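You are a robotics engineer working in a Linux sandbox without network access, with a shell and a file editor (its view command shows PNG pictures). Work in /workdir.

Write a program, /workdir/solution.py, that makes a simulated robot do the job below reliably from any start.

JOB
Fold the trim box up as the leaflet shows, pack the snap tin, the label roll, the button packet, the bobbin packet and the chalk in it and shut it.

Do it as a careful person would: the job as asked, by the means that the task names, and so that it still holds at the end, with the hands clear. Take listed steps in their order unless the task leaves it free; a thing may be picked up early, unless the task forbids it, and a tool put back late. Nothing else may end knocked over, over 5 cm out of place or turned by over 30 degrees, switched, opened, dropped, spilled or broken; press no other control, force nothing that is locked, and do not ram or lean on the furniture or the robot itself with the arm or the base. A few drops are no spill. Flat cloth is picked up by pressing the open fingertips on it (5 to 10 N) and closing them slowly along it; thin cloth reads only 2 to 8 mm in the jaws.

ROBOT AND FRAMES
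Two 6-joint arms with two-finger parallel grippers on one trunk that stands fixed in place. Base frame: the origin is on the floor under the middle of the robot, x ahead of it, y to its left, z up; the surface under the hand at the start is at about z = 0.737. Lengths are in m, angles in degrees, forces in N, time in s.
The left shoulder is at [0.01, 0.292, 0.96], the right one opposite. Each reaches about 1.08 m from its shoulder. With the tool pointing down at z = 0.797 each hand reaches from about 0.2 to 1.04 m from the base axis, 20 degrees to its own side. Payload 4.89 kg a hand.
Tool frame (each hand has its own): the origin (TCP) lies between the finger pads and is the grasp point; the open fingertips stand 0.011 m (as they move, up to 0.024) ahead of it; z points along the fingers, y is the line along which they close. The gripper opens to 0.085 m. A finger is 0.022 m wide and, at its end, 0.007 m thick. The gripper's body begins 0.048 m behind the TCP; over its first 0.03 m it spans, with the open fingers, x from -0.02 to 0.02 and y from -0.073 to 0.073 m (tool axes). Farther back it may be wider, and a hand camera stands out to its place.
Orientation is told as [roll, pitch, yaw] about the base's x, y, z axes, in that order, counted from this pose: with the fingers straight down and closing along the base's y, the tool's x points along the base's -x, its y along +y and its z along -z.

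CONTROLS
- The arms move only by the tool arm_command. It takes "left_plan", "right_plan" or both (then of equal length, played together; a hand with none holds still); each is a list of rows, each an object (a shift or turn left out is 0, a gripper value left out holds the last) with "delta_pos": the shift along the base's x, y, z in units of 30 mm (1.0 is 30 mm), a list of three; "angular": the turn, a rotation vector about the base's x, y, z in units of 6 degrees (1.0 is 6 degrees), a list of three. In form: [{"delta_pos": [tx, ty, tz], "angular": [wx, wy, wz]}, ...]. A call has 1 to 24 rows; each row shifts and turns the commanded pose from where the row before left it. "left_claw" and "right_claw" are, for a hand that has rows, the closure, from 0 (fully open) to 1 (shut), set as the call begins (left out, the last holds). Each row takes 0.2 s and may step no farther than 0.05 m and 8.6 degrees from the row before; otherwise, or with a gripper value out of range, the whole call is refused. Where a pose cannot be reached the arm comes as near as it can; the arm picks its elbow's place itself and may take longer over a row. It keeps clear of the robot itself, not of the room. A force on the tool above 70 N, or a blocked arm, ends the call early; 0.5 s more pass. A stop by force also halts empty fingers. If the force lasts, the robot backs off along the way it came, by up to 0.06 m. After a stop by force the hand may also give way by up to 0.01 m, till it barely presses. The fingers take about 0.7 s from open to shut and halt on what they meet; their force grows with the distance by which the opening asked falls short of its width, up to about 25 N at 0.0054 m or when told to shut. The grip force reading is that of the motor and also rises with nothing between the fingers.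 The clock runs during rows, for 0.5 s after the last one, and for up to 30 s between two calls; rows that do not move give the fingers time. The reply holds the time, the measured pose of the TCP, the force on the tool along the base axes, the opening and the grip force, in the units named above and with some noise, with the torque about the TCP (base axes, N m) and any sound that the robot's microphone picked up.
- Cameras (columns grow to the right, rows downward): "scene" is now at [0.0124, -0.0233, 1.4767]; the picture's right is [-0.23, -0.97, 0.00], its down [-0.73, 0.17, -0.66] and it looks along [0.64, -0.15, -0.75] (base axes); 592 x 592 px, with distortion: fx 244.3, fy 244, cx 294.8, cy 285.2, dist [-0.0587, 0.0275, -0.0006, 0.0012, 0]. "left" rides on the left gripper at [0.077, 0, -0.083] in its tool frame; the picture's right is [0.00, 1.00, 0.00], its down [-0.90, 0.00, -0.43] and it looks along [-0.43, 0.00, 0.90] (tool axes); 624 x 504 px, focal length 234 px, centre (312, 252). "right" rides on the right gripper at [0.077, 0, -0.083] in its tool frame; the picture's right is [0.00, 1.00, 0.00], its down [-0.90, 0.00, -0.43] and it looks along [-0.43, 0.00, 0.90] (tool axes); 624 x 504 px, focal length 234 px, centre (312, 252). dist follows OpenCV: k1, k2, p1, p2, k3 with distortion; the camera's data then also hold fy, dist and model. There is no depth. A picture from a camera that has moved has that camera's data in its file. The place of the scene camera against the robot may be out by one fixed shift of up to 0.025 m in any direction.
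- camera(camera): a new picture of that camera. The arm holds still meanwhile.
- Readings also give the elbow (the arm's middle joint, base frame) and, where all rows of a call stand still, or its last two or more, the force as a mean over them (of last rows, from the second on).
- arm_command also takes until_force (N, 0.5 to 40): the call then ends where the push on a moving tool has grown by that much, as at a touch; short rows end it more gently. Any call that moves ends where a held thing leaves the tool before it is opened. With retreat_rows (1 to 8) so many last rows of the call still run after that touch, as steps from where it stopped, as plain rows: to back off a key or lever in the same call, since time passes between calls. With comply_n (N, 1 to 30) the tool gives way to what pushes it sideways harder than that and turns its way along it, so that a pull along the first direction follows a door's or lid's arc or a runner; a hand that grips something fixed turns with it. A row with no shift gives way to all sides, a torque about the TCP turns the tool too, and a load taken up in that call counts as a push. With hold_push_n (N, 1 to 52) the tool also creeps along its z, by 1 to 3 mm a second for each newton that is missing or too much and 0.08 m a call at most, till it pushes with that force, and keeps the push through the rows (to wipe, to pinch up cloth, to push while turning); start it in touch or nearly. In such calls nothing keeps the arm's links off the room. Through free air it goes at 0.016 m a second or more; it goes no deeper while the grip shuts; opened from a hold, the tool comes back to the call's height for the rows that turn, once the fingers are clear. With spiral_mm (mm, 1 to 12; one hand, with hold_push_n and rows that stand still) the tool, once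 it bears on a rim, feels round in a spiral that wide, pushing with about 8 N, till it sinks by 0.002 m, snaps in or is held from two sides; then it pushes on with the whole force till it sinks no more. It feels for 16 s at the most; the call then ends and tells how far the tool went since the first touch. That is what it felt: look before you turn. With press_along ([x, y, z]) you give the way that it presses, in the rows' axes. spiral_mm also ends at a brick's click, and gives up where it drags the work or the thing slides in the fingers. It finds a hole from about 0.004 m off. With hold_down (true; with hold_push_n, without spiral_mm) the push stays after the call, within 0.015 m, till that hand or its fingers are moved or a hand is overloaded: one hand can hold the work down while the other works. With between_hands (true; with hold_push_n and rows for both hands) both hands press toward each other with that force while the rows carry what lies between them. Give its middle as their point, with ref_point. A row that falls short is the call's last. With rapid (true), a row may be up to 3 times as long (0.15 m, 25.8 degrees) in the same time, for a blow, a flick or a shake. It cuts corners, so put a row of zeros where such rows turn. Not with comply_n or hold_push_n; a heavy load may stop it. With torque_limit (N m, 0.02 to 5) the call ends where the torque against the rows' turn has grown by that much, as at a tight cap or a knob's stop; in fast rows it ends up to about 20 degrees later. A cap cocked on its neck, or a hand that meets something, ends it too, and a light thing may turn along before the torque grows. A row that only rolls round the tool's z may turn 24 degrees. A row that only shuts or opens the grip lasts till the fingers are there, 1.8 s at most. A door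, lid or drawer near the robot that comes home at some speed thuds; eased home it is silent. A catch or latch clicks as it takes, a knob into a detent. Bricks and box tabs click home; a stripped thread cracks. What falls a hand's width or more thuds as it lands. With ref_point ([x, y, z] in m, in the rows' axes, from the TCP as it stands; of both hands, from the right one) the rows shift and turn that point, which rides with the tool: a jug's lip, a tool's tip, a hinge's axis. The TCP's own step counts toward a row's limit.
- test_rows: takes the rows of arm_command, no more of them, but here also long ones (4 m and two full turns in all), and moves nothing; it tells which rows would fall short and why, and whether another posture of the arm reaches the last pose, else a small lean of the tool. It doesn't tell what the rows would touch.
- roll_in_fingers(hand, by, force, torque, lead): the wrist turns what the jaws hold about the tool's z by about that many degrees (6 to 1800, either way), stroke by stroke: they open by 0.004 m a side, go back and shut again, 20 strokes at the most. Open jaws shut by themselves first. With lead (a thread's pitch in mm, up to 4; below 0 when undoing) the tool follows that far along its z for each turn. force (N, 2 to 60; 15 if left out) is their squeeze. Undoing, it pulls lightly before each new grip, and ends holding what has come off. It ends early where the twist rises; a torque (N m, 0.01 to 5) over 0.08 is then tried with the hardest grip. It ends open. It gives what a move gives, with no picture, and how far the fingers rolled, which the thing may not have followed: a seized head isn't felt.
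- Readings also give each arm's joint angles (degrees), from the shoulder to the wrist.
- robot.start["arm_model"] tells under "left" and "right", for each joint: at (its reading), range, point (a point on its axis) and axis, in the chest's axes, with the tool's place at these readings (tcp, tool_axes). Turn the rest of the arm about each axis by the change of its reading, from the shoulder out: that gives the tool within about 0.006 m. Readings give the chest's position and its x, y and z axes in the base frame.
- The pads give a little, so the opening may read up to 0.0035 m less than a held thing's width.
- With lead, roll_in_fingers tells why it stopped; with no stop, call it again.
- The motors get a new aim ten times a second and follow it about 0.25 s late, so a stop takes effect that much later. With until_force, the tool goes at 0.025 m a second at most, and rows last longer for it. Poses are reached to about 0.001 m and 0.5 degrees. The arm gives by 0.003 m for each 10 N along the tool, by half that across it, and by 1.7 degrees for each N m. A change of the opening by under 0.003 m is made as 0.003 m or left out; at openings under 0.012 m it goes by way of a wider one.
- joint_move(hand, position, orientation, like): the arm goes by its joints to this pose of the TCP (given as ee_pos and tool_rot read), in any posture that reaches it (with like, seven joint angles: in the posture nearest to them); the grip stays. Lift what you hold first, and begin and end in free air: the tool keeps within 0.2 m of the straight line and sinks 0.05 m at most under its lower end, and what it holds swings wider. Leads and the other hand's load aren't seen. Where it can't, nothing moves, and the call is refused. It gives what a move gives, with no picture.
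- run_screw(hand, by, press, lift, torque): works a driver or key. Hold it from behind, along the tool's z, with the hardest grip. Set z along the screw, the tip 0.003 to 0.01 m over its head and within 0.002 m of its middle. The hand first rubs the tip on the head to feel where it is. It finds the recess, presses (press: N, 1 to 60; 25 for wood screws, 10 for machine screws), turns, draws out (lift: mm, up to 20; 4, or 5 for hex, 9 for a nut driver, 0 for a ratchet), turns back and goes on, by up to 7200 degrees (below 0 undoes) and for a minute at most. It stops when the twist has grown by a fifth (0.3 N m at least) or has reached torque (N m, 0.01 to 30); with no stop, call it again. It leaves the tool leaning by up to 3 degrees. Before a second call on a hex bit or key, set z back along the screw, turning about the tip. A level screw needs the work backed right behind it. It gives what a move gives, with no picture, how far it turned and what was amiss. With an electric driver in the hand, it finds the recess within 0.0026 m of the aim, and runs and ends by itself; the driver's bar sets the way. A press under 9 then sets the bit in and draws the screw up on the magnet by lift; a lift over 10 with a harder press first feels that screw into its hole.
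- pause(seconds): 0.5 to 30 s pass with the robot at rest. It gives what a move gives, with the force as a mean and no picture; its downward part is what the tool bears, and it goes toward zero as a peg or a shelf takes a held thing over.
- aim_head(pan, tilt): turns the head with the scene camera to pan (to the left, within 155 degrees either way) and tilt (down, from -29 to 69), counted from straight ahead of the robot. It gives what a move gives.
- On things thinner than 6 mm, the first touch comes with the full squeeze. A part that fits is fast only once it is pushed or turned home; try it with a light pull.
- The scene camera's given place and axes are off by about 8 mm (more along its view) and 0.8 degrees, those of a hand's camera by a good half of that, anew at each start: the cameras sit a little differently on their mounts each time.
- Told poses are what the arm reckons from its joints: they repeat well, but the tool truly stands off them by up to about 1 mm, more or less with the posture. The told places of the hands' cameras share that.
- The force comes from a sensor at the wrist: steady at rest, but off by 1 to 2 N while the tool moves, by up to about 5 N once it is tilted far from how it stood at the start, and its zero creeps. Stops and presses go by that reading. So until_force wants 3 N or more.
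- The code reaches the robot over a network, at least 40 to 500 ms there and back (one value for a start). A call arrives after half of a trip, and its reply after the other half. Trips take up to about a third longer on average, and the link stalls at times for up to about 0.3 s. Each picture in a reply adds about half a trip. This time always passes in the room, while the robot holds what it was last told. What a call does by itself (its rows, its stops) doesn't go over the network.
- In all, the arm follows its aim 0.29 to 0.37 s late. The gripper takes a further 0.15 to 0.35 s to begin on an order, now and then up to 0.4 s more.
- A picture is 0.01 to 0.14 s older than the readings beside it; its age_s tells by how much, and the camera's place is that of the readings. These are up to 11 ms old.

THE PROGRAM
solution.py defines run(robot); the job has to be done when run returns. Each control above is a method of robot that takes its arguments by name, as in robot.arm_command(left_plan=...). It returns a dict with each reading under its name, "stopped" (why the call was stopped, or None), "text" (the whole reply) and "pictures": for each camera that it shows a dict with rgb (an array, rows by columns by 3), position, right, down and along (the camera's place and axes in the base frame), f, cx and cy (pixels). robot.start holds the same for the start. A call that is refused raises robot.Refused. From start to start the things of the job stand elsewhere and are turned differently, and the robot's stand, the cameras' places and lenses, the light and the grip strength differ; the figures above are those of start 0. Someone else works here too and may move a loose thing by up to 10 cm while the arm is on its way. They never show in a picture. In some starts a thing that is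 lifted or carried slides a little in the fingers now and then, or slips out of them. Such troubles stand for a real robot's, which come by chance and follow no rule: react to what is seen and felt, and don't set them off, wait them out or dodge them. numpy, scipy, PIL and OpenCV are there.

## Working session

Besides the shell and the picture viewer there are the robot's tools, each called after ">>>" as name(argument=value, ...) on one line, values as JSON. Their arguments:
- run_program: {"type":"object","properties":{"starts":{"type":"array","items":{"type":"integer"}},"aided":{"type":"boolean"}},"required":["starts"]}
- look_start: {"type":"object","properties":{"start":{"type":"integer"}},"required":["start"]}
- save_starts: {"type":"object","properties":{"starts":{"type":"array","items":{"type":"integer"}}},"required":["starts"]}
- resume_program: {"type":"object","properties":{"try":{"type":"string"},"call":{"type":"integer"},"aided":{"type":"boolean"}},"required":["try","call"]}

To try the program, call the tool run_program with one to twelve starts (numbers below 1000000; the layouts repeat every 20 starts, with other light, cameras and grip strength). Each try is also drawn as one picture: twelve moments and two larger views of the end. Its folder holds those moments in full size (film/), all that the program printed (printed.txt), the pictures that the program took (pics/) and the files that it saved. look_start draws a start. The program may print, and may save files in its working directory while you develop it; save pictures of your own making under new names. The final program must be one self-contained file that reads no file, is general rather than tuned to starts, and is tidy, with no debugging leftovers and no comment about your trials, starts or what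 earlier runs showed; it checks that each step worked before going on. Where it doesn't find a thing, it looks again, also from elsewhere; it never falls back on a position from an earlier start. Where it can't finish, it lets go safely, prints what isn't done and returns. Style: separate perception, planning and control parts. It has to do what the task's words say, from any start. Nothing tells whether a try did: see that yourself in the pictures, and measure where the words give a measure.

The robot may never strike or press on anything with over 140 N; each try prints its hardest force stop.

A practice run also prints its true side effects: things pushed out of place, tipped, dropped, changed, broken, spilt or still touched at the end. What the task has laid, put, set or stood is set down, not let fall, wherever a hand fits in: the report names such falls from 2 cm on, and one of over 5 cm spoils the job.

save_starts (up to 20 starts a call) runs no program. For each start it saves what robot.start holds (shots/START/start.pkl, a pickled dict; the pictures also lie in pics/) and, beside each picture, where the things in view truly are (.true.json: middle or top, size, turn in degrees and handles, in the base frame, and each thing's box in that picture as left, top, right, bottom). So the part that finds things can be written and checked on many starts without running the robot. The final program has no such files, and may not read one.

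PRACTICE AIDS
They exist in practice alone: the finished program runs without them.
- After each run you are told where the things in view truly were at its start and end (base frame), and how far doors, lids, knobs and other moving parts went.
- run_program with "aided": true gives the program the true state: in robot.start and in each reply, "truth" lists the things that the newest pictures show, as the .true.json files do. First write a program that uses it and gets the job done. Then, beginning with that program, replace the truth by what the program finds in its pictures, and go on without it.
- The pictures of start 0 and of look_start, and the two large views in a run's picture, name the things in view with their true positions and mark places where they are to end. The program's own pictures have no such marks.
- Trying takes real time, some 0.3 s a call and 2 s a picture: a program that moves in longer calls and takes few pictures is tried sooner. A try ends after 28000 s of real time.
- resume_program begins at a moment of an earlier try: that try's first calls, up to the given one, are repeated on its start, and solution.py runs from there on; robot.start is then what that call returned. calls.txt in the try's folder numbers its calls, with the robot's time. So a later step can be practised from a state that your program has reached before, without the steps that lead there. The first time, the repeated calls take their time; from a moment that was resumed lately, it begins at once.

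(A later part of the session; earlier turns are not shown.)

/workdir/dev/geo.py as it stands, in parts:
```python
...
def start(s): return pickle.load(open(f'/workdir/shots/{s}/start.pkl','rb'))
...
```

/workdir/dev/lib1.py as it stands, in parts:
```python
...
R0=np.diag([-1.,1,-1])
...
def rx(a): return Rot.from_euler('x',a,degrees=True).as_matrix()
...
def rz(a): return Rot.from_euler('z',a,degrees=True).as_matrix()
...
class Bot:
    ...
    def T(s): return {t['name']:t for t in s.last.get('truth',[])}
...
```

```bash
cd /workdir
cat > dev/kin.py <<'EOF'
import numpy as np
from scipy.spatial.transform import Rotation as Rot
class Arm:
    def __init__(s,model,chest=(0,0,.96)):
        use=[i for i,a in enumerate(model['axis']) if np.any(a)]; s.use=use
        s.at=np.radians(model['at'])[use]; s.range=np.radians(model['range'])[use]
        s.point=np.array(model['point'])[use]+chest; s.axis=np.array(model['axis'])[use]; s.axis/=np.linalg.norm(s.axis,axis=1)[:,None]
        s.tcp=np.array(model['tcp'])+chest; s.R=np.array(model['tool_axes']).T
    def fk(s,q):
        R=np.eye(3); t=np.zeros(3); P=[];A=[]
        for Ri,p,a in zip(Rot.from_rotvec(s.axis*(q-s.at)[:,None]).as_matrix(),s.point,s.axis):
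            P.append(R@p+t);A.append(R@a); t=t+R@(p-Ri@p); R=R@Ri
        return R@s.tcp+t,R@s.R,np.array(P),np.array(A)
    def ik(s,p,R,q=None):
        q=s.at.copy() if q is None else q.copy()
        for i in range(60):
            p0,Ra,P,A=s.fk(q); e=np.r_[p-p0,.3*Rot.from_matrix(R@Ra.T).as_rotvec()]
            if np.linalg.norm(e)<1e-5: break
            J=np.r_[np.cross(A,p0-P).T,.3*A.T]; d=J.T@np.linalg.solve(J@J.T+1e-4*np.eye(6),e)
            q=np.clip(q+d/max(1,np.abs(d).max()/.3),s.range[:,0],s.range[:,1])
        return q,np.linalg.norm(e)
    def jac(s,q,pt):
        p0,Ra,P,A=s.fk(q); return np.cross(A,pt-P).T
EOF
cd dev && cat > /tmp/fit.py <<'EOF'
import sys; sys.path.insert(0,'/workdir/dev')
from geo import *; from kin import *
from lib1 import rx,ry,rz,R0
from scipy.optimize import nnls
np.set_printoptions(precision=3,suppress=True)
m=start(19)['arm_model']; arms={h:Arm(m[h]) for h in m}
B=rz(-1.85);O=np.array([.625,-.13,.7496])
D=[('left',rx(-30)@rz(-90)@R0,(25,20,-7.7),(25.3,19.8,7.8),(-6.9,2.9,29.4)),
('left',rx(-25)@rz(-90)@R0,(-25,20,-15.75),(-24.8,19.5,7.1),(-10.9,5.3,48.1)),
('right',rx(25)@rz(90)@R0,(50,150,-15.75),(50.2,150,6.7),(-13.3,-4.7,46.4)),
('right',R0,(-146,0,0),(-148.9,-.6,.4),(-9.7,-.3,2.3)),('right',R0,(-142,0,0),(-146,-.5,.1),(-12.1,1,2.5)),
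('right',R0,(142,-5,-.5),(149,-5,3.2),(22,1.5,0)),('right',R0,(-164,-20,-2),(-164,-20,0),(-1.25,-.7,5.3)),
('right',rx(15)@rz(90)@R0,(-138,-20,10),(-144.8,-22.1,9.7),(-21.5,-6.9,6.7))]
A=[];b=[]
for h,R,c,p,F in D:
    Rw=B@R; pt=O+B@p/1000; q,e=arms[h].ik(pt-Rw[:,2]*.024,Rw); J=B.T@arms[h].jac(q,pt); F=np.array(F)
    z=R[:,2]
    A.append(np.stack([J[:,:3]@J[:,:3].T@F,J[:,3:]@J[:,3:].T@F,z*(z@F),F-z*(z@F)],1)); b.append(np.array(p)-c)
A=np.vstack(A);b=np.hstack(b); x,r=nnls(A,b); print(x,r); print((A@x-b).reshape(-1,3))
EOF
python3 /tmp/fit.py
```

```text
[0.284 0.857 0.308 0.194] 2.727142720443786
[[ 0.473  0.277 -0.924]
 [ 1.052  0.476  0.393]
 [ 0.283 -0.188 -0.403]
 [-0.55   0.56  -0.407]
 [-0.335  0.877 -0.21 ]
 [ 0.72  -0.355 -0.967]
 [ 0.03  -0.037 -0.002]
 [-0.626  0.286  0.869]]
```

```bash
cd /workdir && ls dev runs && cat dev/lib1.py && cat dev/e3.py
```

```text
dev:
e1.py
e2.py
e3.py
geo.py
kin.py
last.sh
lib0.py
lib1.py
log.txt
mont.py

runs:
002_start19
003_start19
004_start19
005_start19
006_start19
007_start19
008_start19
009_start19
010_start19
011_start19
012_start19
013_start19
014_start19
import numpy as np, pickle, json, time
from scipy.spatial.transform import Rotation as Rot, Slerp
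np.set_printoptions(precision=1,suppress=True,linewidth=200)
R0=np.diag([-1.,1,-1])
def rpy2R(r): return Rot.from_euler('xyz',r,degrees=True).as_matrix()@R0
def R2rpy(R): return Rot.from_matrix(R@R0).as_euler('xyz',degrees=True)
def rx(a): return Rot.from_euler('x',a,degrees=True).as_matrix()
def ry(a): return Rot.from_euler('y',a,degrees=True).as_matrix()
def rz(a): return Rot.from_euler('z',a,degrees=True).as_matrix()
def sind(a): return np.sin(np.radians(a))
def cosd(a): return np.cos(np.radians(a))
LOG=open('log.txt','w')
def log(*a): print(*a,file=LOG,flush=True)
class Bot:
    """poses are (fingertip point in mm, tool axes) in the box frame, z=0 on the table"""
    def __init__(s,robot):
        s.r=robot; s.last=robot.start; s.n=0
        s.tip={'left':24.,'right':24.}
        s.O=np.zeros(3); s.B=np.eye(3)
        s.cmd={}
        for h in ('left','right'): s.sync(h)
    def frame(s,c,yaw,z): s.O=np.array([c[0],c[1],z]); s.B=rz(yaw)
    def frame_truth(s,z=None):
        b=s.T()['trim box']; s.frame(b['centre'],b['yaw'],b['foot_top_z'][0] if z is None else z)
    def T(s): return {t['name']:t for t in s.last.get('truth',[])}
    def raw(s,h): return np.array(s.last[h+'_ee_pos']),rpy2R(s.last[h+'_tool_rot'])
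    def sync(s,h): s.cmd[h]=s.raw(h)
    def toB(s,h,p,R): return s.B.T@(p+R[:,2]*s.tip[h]/1000-s.O)*1000, s.B.T@R
    def toW(s,h,p,R):
        R=s.B@R
        return s.O+s.B@np.array(p,float)/1000-R[:,2]*s.tip[h]/1000,R
    def pose(s,h): return s.toB(h,*s.raw(h))
    def aim(s,h): return s.toB(h,*s.cmd[h])
    def F(s,h): return s.B.T@np.array(s.last[h+'_wrist_force'])
    def go(s,step=40,ang=8,claw={},**kw):
        ways={h:kw.pop(h) for h in ('left','right') if h in kw}
        ways={h:(w if isinstance(w,list) else [w]) for h,w in ways.items()}
        P={h:[s.cmd[h]] for h in ways}; cur={h:s.aim(h) for h in ways}
        for i in range(len(next(iter(ways.values())))):
            n=1; seg={}
            for h,w in ways.items():
                p,R=w[i]; p=np.array(p,float); R=cur[h][1] if R is None else R
                rv=Rot.from_matrix(R@cur[h][1].T).as_rotvec(degrees=True)
                n=int(max(n,np.ceil(np.linalg.norm(p-cur[h][0])/step-1e-6),np.ceil(np.linalg.norm(rv)/ang-1e-6)))
                seg[h]=(cur[h],p,rv); cur[h]=(p,R)
            for h,((p0,Ra),p,rv) in seg.items():
                for k in range(1,n+1):
                    P[h].append(s.toW(h,p0+(p-p0)*k/n,Rot.from_rotvec(rv*k/n,degrees=True).as_matrix()@Ra))
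        N=len(next(iter(P.values())))-1
        for a in range(0,N,24):
            arg={}
            for h in P:
                q=P[h][a:a+25]
                arg[h+'_plan']=[{'delta_pos':((v[0]-u[0])/0.03).tolist(),'angular':(Rot.from_matrix(v[1]@u[1].T).as_rotvec(degrees=True)/6).tolist()} for u,v in zip(q,q[1:])]
                if h in claw: arg[h+'_claw']=claw[h]
                s.cmd[h]=q[-1]
            s.last=s.r.arm_command(**arg,**kw); s.n+=1
            extra={k:v for k,v in s.last.items() if not k.startswith(('left','right','chest','head','truth','pictures','text','time_s','stopped'))}
            if extra: log('   extra',extra)
            if s.last['stopped'] or 'hold_push_n' in kw:
                if s.last['stopped']: log('   STOP',s.n,s.last['stopped'][:200])
                for h in P: s.sync(h)
                break
        return s.last
    def rel(s,h,d,**kw): return s.go(**{h:(s.aim(h)[0]+np.array(d,float),None)},**kw)
    def pic(s,c):
        r=s.r.camera(camera=c); s.n+=1
        if 'truth' in r: s.last['truth']=r['truth']
        return r['pictures'][c]
    def angles(s):
        T=s.T(); o=''
        for n,t in T.items():
            if 'moves' in t and abs(t['now'])>=0.5: o+=' %s=%g'%(''.join(w[0] for w in n.split()[2:]),t['now'])
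        if 'trim box' in T:
            b=T['trim box']; o+=' box%s y%g t%g'%(s.B.T@(np.array(b['centre'])-s.O)*1000,b['yaw'],b['tilt'])
        return o
    def say(s,tag,*hs):
        log(s.n,tag,*['%s p%s F%s w%.1f'%(h[0],s.pose(h)[0],s.F(h),s.last[h+'_gripper_width']*1000) for h in hs],s.angles())

def tipof(w):
    return 11+np.sqrt(57.5**2-(w/2-5.5)**2)-44.0
_WC=np.array([[0,1.],[33.9,.6],[85,0]])
class Job(Bot):
    def refit(s):
        T=s.T(); b=T['trim box']; c=np.array(b['centre']); yaw=b['yaw']
        piv={'left side':(-91.5,0),'right side':(91.5,0),'front wall':(0,-86.5),'back wall':(0,86.5)}
        if abs(T.get('trim box back wall',{'now':9})['now'])<2:
            piv['lid']=(0,134.5)
            if abs(T.get('trim box lid',{'now':9})['now'])<2: piv.update({'lid flap':(0,297.6),'left lid wing':(-87,216.4),'right lid wing':(87,216.4)})
        A=[(0,0)];Bq=[c[:2]*1000]
        for n,p in piv.items():
            if 'trim box '+n in T: A.append(p);Bq.append(np.array(T['trim box '+n]['pivot'][:2])*1000)
        A=np.array(A,float);Bq=np.array(Bq)
        if len(A)>2:
            a=(A-A.mean(0))@[1,1j];q=(Bq-Bq.mean(0))@[1,1j]
            yaw=float(np.clip(yaw+np.degrees(np.angle((q*a.conj()).sum()*np.exp(-1j*np.radians(yaw)))),yaw-.5,yaw+.5))
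        c2=(Bq-A@rz(yaw)[:2,:2].T).mean(0)/1000
        s.frame(c2,yaw,s.O[2]); log('frame %.4f %.4f %.2f'%(c2[0],c2[1],yaw))
    def grip(s,h,w,n=4,to=None):
        p,R=s.aim(h); s.tip[h]=tipof(w)
        if to is None: p=s.aim(h)[0]
        else: p=np.array(to,float)
        s.go(**{h:[(p,R)]*n},claw={h:float(np.clip(1-w/85,0,1))})
    def hold(s,h,xy,R,f=45,z=3):
        low=abs(R[2,0])*11+abs(R[2,1])*7
        s.go(**{h:[([*xy,90],R),([*xy,z+low+6],R)]})
        s.go(**{h:([*xy,z+low-f*.36],R)},step=6); s.say('hold',h)
    def unhold(s,h,z=90):
        p=s.pose(h)[0]
        s.go(**{h:(p+[0,0,4],None)},step=8); s.go(**{h:([p[0],p[1],z],None)})
    def lift(s,h,H,u,L,R,N=20,top=55,half=11,oth=None):
        """H hinge point xy, u inward direction"""
        H=np.array([*H,0.]);u=np.array([*u,0.]);Z=np.array([0,0,1.])
        P=lambda d,z:(H-u*(d+half)+Z*z,R)
        s.go(**{h:[P(L+7,70),P(L+7,6)]}); F0=s.F(h)
        s.go(**{h:P(L+7,-2)},step=4); z0=s.pose(h)[0][2]; s.say('table',h)
        d=L-3
        s.go(**{h:[P(L+7,z0),P(d,z0)]},step=4)
        for i in range(3):
            f=-(s.F(h)-F0)@u; s.say('pre %.1f'%f,h,*([oth] if oth else []))
            if f>3: break
            d-=3; s.go(**{h:P(d,z0)})
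        e=(H-s.pose(h)[0])@u-half; pre=e-d+(N-f)*0.5
        way=[]
        for a in [0]+list(np.arange(7,top+1,8)):
            r=L-pre; t=min(a,20)*.12
            way.append(P(e-L+r*cosd(a)-t*sind(a),z0+r*sind(a)+t*cosd(a)))
        s.go(**{h:way}); f=np.linalg.norm(s.F(h)-F0); s.say('lifted %.1f pre %.1f'%(f,pre),h,*([oth] if oth else []))
        return f>5
    def over(s,h,H,u,L,R,A,half=11):
        H=np.array([*H,0.]);u=np.array([*u,0.]);Z=np.array([0,0,1.])
        P=lambda d,z:(H-u*(d+half)+Z*z,R)
        z=s.aim(h)[0][2]
        s.go(**{h:[P(L+5,z+2)]},step=10); s.say('rest',h)
        r=L-10
        way=[P(L+5,3),P(L*.96,3),P(L*.84,L*.36),P(L*.66,L*.55),P(L*.4,L*.68)]
        way+=[P(r*cosd(a)+1.5*sind(a),1.5+r*sind(a)-1.5*cosd(a)) for a in list(range(90,A,15))+[A]]
        s.go(**{h:way},step=10); s.say('over',h)
        way=[P(r*cosd(a)+1.5*sind(a),1.5+r*sind(a)-1.5*cosd(a)) for a in range(A-15,89,-15)]+[P(L*.8,r)]
        s.go(**{h:way},step=10); s.go(**{h:P(L*.8,80)}); s.say('rest')
def run(robot):
    b=Job(robot); b.frame([0.625,-0.13],-1.85,0.7496)
    K,F='left','right'
    RK=rx(-25)@rz(-90)@R0
    b.go(left=([0,60,150],RK),right=([130,-40,150],R0),claw={K:1,F:1})
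    b.hold(K,(-25,20),RK,65)
    b.pic('right')
    def trial(h,name,H,u,L,R,off,pre,seq,fast=False):
        b.refit()
        H=np.array([*H,0.]);u=np.array([*u,0.]);Z=np.array([0,0,1.]); o=R@np.array(off,float)
        P=lambda d,z:(H-u*d+Z*z-o,R)
        b.go(**{h:[P(L+7,60),P(L+7,6)]}); F0=b.F(h)
        b.go(**{h:P(L+7,-2)},step=4); z0=(b.pose(h)[0]+o)[2]
        b.go(**{h:[P(L+7,z0)]})
        ang=lambda:b.T()['trim box '+name]['now']
        log('trial',name,off,pre,'z0 %.1f'%z0,'ang',ang())
        for a,p in seq:
            r=L-pre*p; t=min(a,20)*.12*(p>0)-(0.7 if a==0 else 0)
            b.go(**{h:P(r*cosd(a)-t*sind(a),z0+r*sind(a)+t*cosd(a))},step=4)
            f=F0-b.F(h); th=ang(); c=b.pose(h)[0]+o; sh=(b.B.T@(np.array(b.T()['trim box']['centre'])-b.O))@u*1000
            log('  a%d th=%.1f N=%.1f T=%.1f dz=%.1f r=%.1f shift=%.0f w=%.1f'%(a,th,f@u*cosd(th)-f[2]*sind(th),f@u*sind(th)+f[2]*cosd(th),c[2]-L*sind(th),np.hypot((H-c)@u+sh,c[2]),sh,b.last[h+'_gripper_width']*1000))
            if a>8 and th<a/2-2 : break
        b.go(**{h:[P(L+9,b.aim(h)[0][2]),P(L+9,70)]}); log('  rest',ang())
        return ang()>10
    up=[(a,1) for a in (0,5,10,13,16,19,22,26,30,40,50)]
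    trial(F,'right side',(91.5,-5),(-1,0),48,R0,(11,0,0),8.5,up) or trial(F,'right side',(91.5,-5),(-1,0),48,R0,(11,0,0),5,[(0,1),(5,1),(10,1),(6,.6),(4,.3),(4,-.3)]) or trial(F,'right side',(91.5,-5),(-1,0),48,R0,(11,0,0),6,up)
    RB=ry(-4)@rz(90)@R0
    b.go(right=[([130,-140,120],R0),([-130,-140,120],RB)]); b.pic('right')
    trial(F,'left side',(-91.5,-5),(1,0),48,RB,(0,-7,0),5,[(0,1),(5,1),(10,1),(6,.6),(4,.3),(4,-.3)])
    trial(F,'left side',(-91.5,-5),(1,0),48,RB,(0,-7,0),7,up) or trial(F,'left side',(-91.5,-5),(1,0),48,RB,(0,-7,0),9,up)
    b.say('end',K)
    b.unhold(K)
    RP=ry(-3.5)@rz(-90)@R0
    b.tip[K]=11
    b.go(left=([-80,230,100],RP),claw={K:0}); b.pic('left')
    b.hold(F,(50,150),rx(25)@rz(90)@R0,65)
    trial(K,'left lid wing',(-87,215),(1,0),38,RP,(0,-42.5,0),9,up) or trial(K,'left lid wing',(-87,215),(1,0),38,RP,(0,-42.5,0),9,up)
```

```bash
cd /workdir && cat dev/geo.py dev/kin.py dev/mont.py dev/last.sh; ls shots/19 shots/19/pics; cat shots/19/pics/*scene*.true.json | head -150
```

```text
import numpy as np, cv2, pickle, json
def Kof(p):
    return np.array([[p['f'],0,p['cx']],[0,p.get('fy',p['f']),p['cy']],[0,0,1.]])
def rays(p,uv):
    uv=np.asarray(uv,float).reshape(-1,1,2)
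    n=cv2.undistortPoints(uv,Kof(p),np.asarray(p.get('dist',np.zeros(5)),float)).reshape(-1,2)
    return n[:,:1]*np.asarray(p['right'])+n[:,1:]*np.asarray(p['down'])+np.asarray(p['along'])
def hit(p,uv,z):
    r=rays(p,uv); o=np.asarray(p['position'])
    return o+r*((z-o[2])/r[:,2:3])
def proj(p,P):
    P=np.asarray(P,float).reshape(-1,3)-np.asarray(p['position'])
    c=np.stack([P@np.asarray(p['right']),P@np.asarray(p['down']),P@np.asarray(p['along'])],1)
    uv,_=cv2.projectPoints(c,np.zeros(3),np.zeros(3),Kof(p),np.asarray(p.get('dist',np.zeros(5)),float))
    return uv.reshape(-1,2)
def start(s): return pickle.load(open(f'/workdir/shots/{s}/start.pkl','rb'))
def truth(s):
    T={}
    for c in ['scene','left','right']:
        for t in json.load(open(f'/workdir/shots/{s}/pics/000_{c}.true.json'))['things']: T[t['name']]=t
    return T
def load(path):
    p=json.load(open(path.replace('.png','.json'))); p['rgb']=cv2.imread(path)[:,:,::-1].copy()
    for k in ('position','right','down','along'): p[k]=np.array(p[k])
    return p
def rect(p,c,yaw,z,xr=(-.16,.16),yr=(-.22,.36),s=0.0004):
    y=np.radians(yaw)
    Y,X=np.meshgrid(np.arange(yr[0],yr[1],s),np.arange(xr[0],xr[1],s))
    P=np.stack([c[0]+X*np.cos(y)-Y*np.sin(y),c[1]+X*np.sin(y)+Y*np.cos(y),X*0+z],-1)-p['position']
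    d=P@p['along']; u=p['cx']+p['f']*(P@p['right'])/d; v=p['cy']+p['f']*(P@p['down'])/d
    u[d<0]=-1
    return cv2.remap(p['rgb'],(u-.5).astype('f4'),(v-.5).astype('f4'),cv2.INTER_CUBIC)
import numpy as np
from scipy.spatial.transform import Rotation as Rot
class Arm:
    def __init__(s,model,chest=(0,0,.96)):
        use=[i for i,a in enumerate(model['axis']) if np.any(a)]; s.use=use
        s.at=np.radians(model['at'])[use]; s.range=np.radians(model['range'])[use]
        s.point=np.array(model['point'])[use]+chest; s.axis=np.array(model['axis'])[use]; s.axis/=np.linalg.norm(s.axis,axis=1)[:,None]
        s.tcp=np.array(model['tcp'])+chest; s.R=np.array(model['tool_axes']).T
    def fk(s,q):
        R=np.eye(3); t=np.zeros(3); P=[];A=[]
        for Ri,p,a in zip(Rot.from_rotvec(s.axis*(q-s.at)[:,None]).as_matrix(),s.point,s.axis):
            P.append(R@p+t);A.append(R@a); t=t+R@(p-Ri@p); R=R@Ri
        return R@s.tcp+t,R@s.R,np.array(P),np.array(A)
    def ik(s,p,R,q=None):
        q=s.at.copy() if q is None else q.copy()
        for i in range(60):
            p0,Ra,P,A=s.fk(q); e=np.r_[p-p0,.3*Rot.from_matrix(R@Ra.T).as_rotvec()]
            if np.linalg.norm(e)<1e-5: break
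            J=np.r_[np.cross(A,p0-P).T,.3*A.T]; d=J.T@np.linalg.solve(J@J.T+1e-4*np.eye(6),e)
            q=np.clip(q+d/max(1,np.abs(d).max()/.3),s.range[:,0],s.range[:,1])
        return q,np.linalg.norm(e)
    def jac(s,q,pt):
        p0,Ra,P,A=s.fk(q); return np.cross(A,pt-P).T
import sys,glob,os
from PIL import Image,ImageDraw
d=sorted(glob.glob('/workdir/runs/*'))[-1]
a=sys.argv[1:]
if a and a[0].startswith('r'): d=glob.glob('/workdir/runs/%03d*'%int(a[0][1:]))[0]; a=a[1:]
fs=sorted(glob.glob(d+'/pics/*.png'),key=lambda f:int(os.path.basename(f).split('_')[0]))
fs=[f for f in fs if not os.path.basename(f).startswith('000')]
if len(a)==1 and a[0].startswith('-'): fs=fs[int(a[0]):]
elif a: fs=[f for f in fs if str(int(os.path.basename(f).split('_')[0])) in a]
c=min(3,len(fs)) if len(fs)!=4 else 2; w,h=520,420
W=Image.new('RGB',(w*c,h*((len(fs)+c-1)//c)))
for i,f in enumerate(fs):
    im=Image.open(f)
    if 'scene' in f: im=im.crop((190,215,420,400))
    im=im.resize((w,h),Image.LANCZOS); ImageDraw.Draw(im).text((3,3),os.path.basename(f),fill=(255,255,0)); W.paste(im,(i%c*w,i//c*h))
W.save('/workdir/pics/m.png')
#!/bin/bash
d=$(ls -d /workdir/runs/* | tail -1); echo $d; cat $d/log.txt | cut -c1-${1:-220}; ls $d/pics | grep png | tr '\n' ' '
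shots/19:
pics
start.pkl

shots/19/pics:
000_left.json
000_left.png
000_left.true.json
000_right.json
000_right.png
000_right.true.json
000_scene.json
000_scene.png
000_scene.true.json
{"time_s": 0.0, "things": [{"name": "trim box", "centre": [0.625, -0.13, 0.751], "size": [0.183, 0.173, 0.003], "yaw": -2.0, "tilt": 0, "foot_top_z": [0.75, 0.753], "box": [289, 302, 345, 345]}, {"name": "snap tin", "centre": [0.608, -0.37, 0.759], "size": [0.052, 0.052, 0.019], "yaw": 141.0, "tilt": 0, "foot_top_z": [0.75, 0.769], "box": [377, 313, 394, 328]}, {"name": "trim box inside", "top": [0.625, -0.128, 0.753], "size": [0.156, 0.136], "yaw": -2.0}, {"name": "label roll", "centre": [0.634, 0.273, 0.76], "size": [0.05, 0.05, 0.02], "yaw": 129.0, "tilt": 0, "foot_top_z": [0.75, 0.77], "box": [187, 318, 204, 333]}, {"name": "button packet", "centre": [0.475, -0.363, 0.76], "size": [0.06, 0.042, 0.02], "yaw": -119.0, "tilt": 0, "foot_top_z": [0.75, 0.77], "box": [385, 343, 408, 364]}, {"name": "bobbin packet", "centre": [0.776, -0.394, 0.76], "size": [0.07, 0.03, 0.021], "yaw": 1.0, "tilt": 0, "foot_top_z": [0.75, 0.771], "box": [371, 278, 385, 295]}, {"name": "chalk", "centre": [0.928, 0.217, 0.758], "size": [0.055, 0.048, 0.017], "yaw": -156.0, "tilt": 0, "foot_top_z": [0.75, 0.767]}, {"name": "trim box left lid wing", "centre": [0.527, 0.093, 0.751], "handles": [[0.513, 0.104, 0.751]], "moves": "turns", "axis": [0.03, 1.0, 0.0], "pivot": [0.545, 0.089, 0.751], "now": 0.0, "shut_open": [90.0, 0.0], "box": [225, 344, 273, 357]}, {"name": "trim box lid", "centre": [0.632, 0.086, 0.751], "moves": "turns", "axis": [1.0, -0.03, 0.0], "pivot": [0.629, 0.005, 0.751], "now": 0.0, "shut_open": [90.0, 0.0], "box": [223, 305, 275, 347]}, {"name": "trim box lid flap", "centre": [0.635, 0.187, 0.751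], "handles": [[0.636, 0.199, 0.751]], "moves": "turns", "axis": [1.0, -0.03, 0.0], "pivot": [0.635, 0.168, 0.751], "now": 0.0, "shut_open": [90.0, 0.0], "box": [212, 307, 230, 345]}, {"name": "trim box left back ear", "centre": [0.513, -0.016, 0.751], "handles": [[0.524, 0.004, 0.751]], "moves": "turns", "axis": [1.0, -0.03, 0.0], "pivot": [0.512, -0.043, 0.751], "now": 0.0, "shut_open": [90.0, 0.0], "box": [273, 346, 291, 359]}, {"name": "trim box back wall", "centre": [0.629, -0.019, 0.751], "moves": "turns", "axis": [1.0, -0.03, 0.0], "pivot": [0.628, -0.043, 0.751], "now": -0.0, "shut_open": [90.0, 0.0], "box": [274, 303, 290, 346]}, {"name": "trim box right lid wing", "centre": [0.738, 0.086, 0.751], "handles": [[0.751, 0.097, 0.751]], "moves": "turns", "axis": [-0.03, -1.0, 0.0], "pivot": [0.719, 0.084, 0.751], "now": 0.0, "shut_open": [90.0, 0.0], "box": [233, 297, 273, 306]}, {"name": "trim box left front ear", "centre": [0.506, -0.239, 0.751], "handles": [[0.515, -0.262, 0.751]], "moves": "turns", "axis": [-1.0, 0.03, 0.0], "pivot": [0.506, -0.209, 0.751], "now": -0.0, "shut_open": [90.0, 0.0], "box": [344, 344, 364, 356]}, {"name": "trim box inner wall", "centre": [0.62, -0.295, 0.751], "handles": [[0.62, -0.311, 0.751]], "moves": "turns", "axis": [-1.0, 0.03, 0.0], "pivot": [0.621, -0.271, 0.751], "now": 0.0, "shut_open": [90.0, 0.0], "box": [351, 302, 376, 343]}, {"name": "trim box wall top", "centre": [0.621, -0.268, 0.751], "moves": "turns", "axis": [-1.0, 0.03, 0.0], "pivot": [0.621, -0.264, 0.751], "now": -0.0, "shut_open": [90.0, 0.0], "box": [349, 302, 361, 343]}]}
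```

View /workdir/start0/pics/000_scene.png

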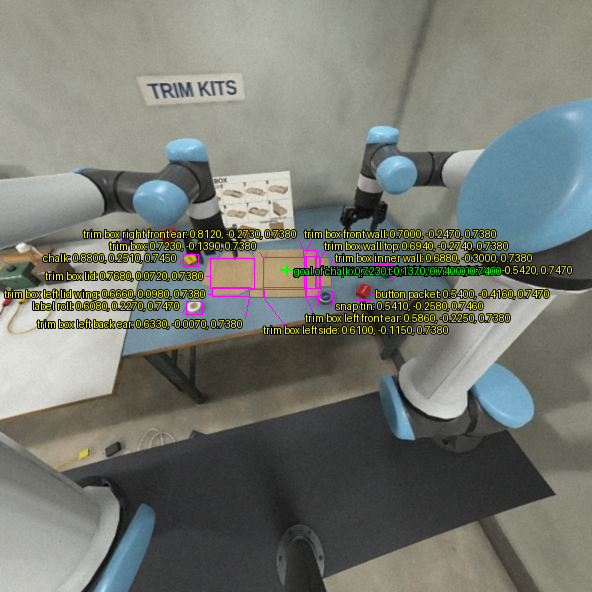

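```bash
cd /workdir && ls -la pics; ls runs/002_start19/pics | head -50
```

```text
total 12564
drwxr-xr-x 2 agent agent    4096 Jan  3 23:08 .
drwxr-xr-x 7 agent agent    4096 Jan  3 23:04 ..
-rw-r--r-- 1 agent agent 2360678 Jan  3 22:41 blank.png
-rw-r--r-- 1 agent agent 1188076 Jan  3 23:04 grip.png
-rw-r--r-- 1 agent agent 2162895 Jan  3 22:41 leaf.png
-rw-r--r-- 1 agent agent 1138558 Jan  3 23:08 m.png
-rw-r--r-- 1 agent agent 1109096 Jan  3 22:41 rect.png
-rw-r--r-- 1 agent agent 2372808 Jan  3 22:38 sheet0.png
-rw-r--r-- 1 agent agent 2509693 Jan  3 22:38 sheet1.png
000_left.json
000_left.png
000_right.json
000_right.png
000_scene.json
000_scene.png
```

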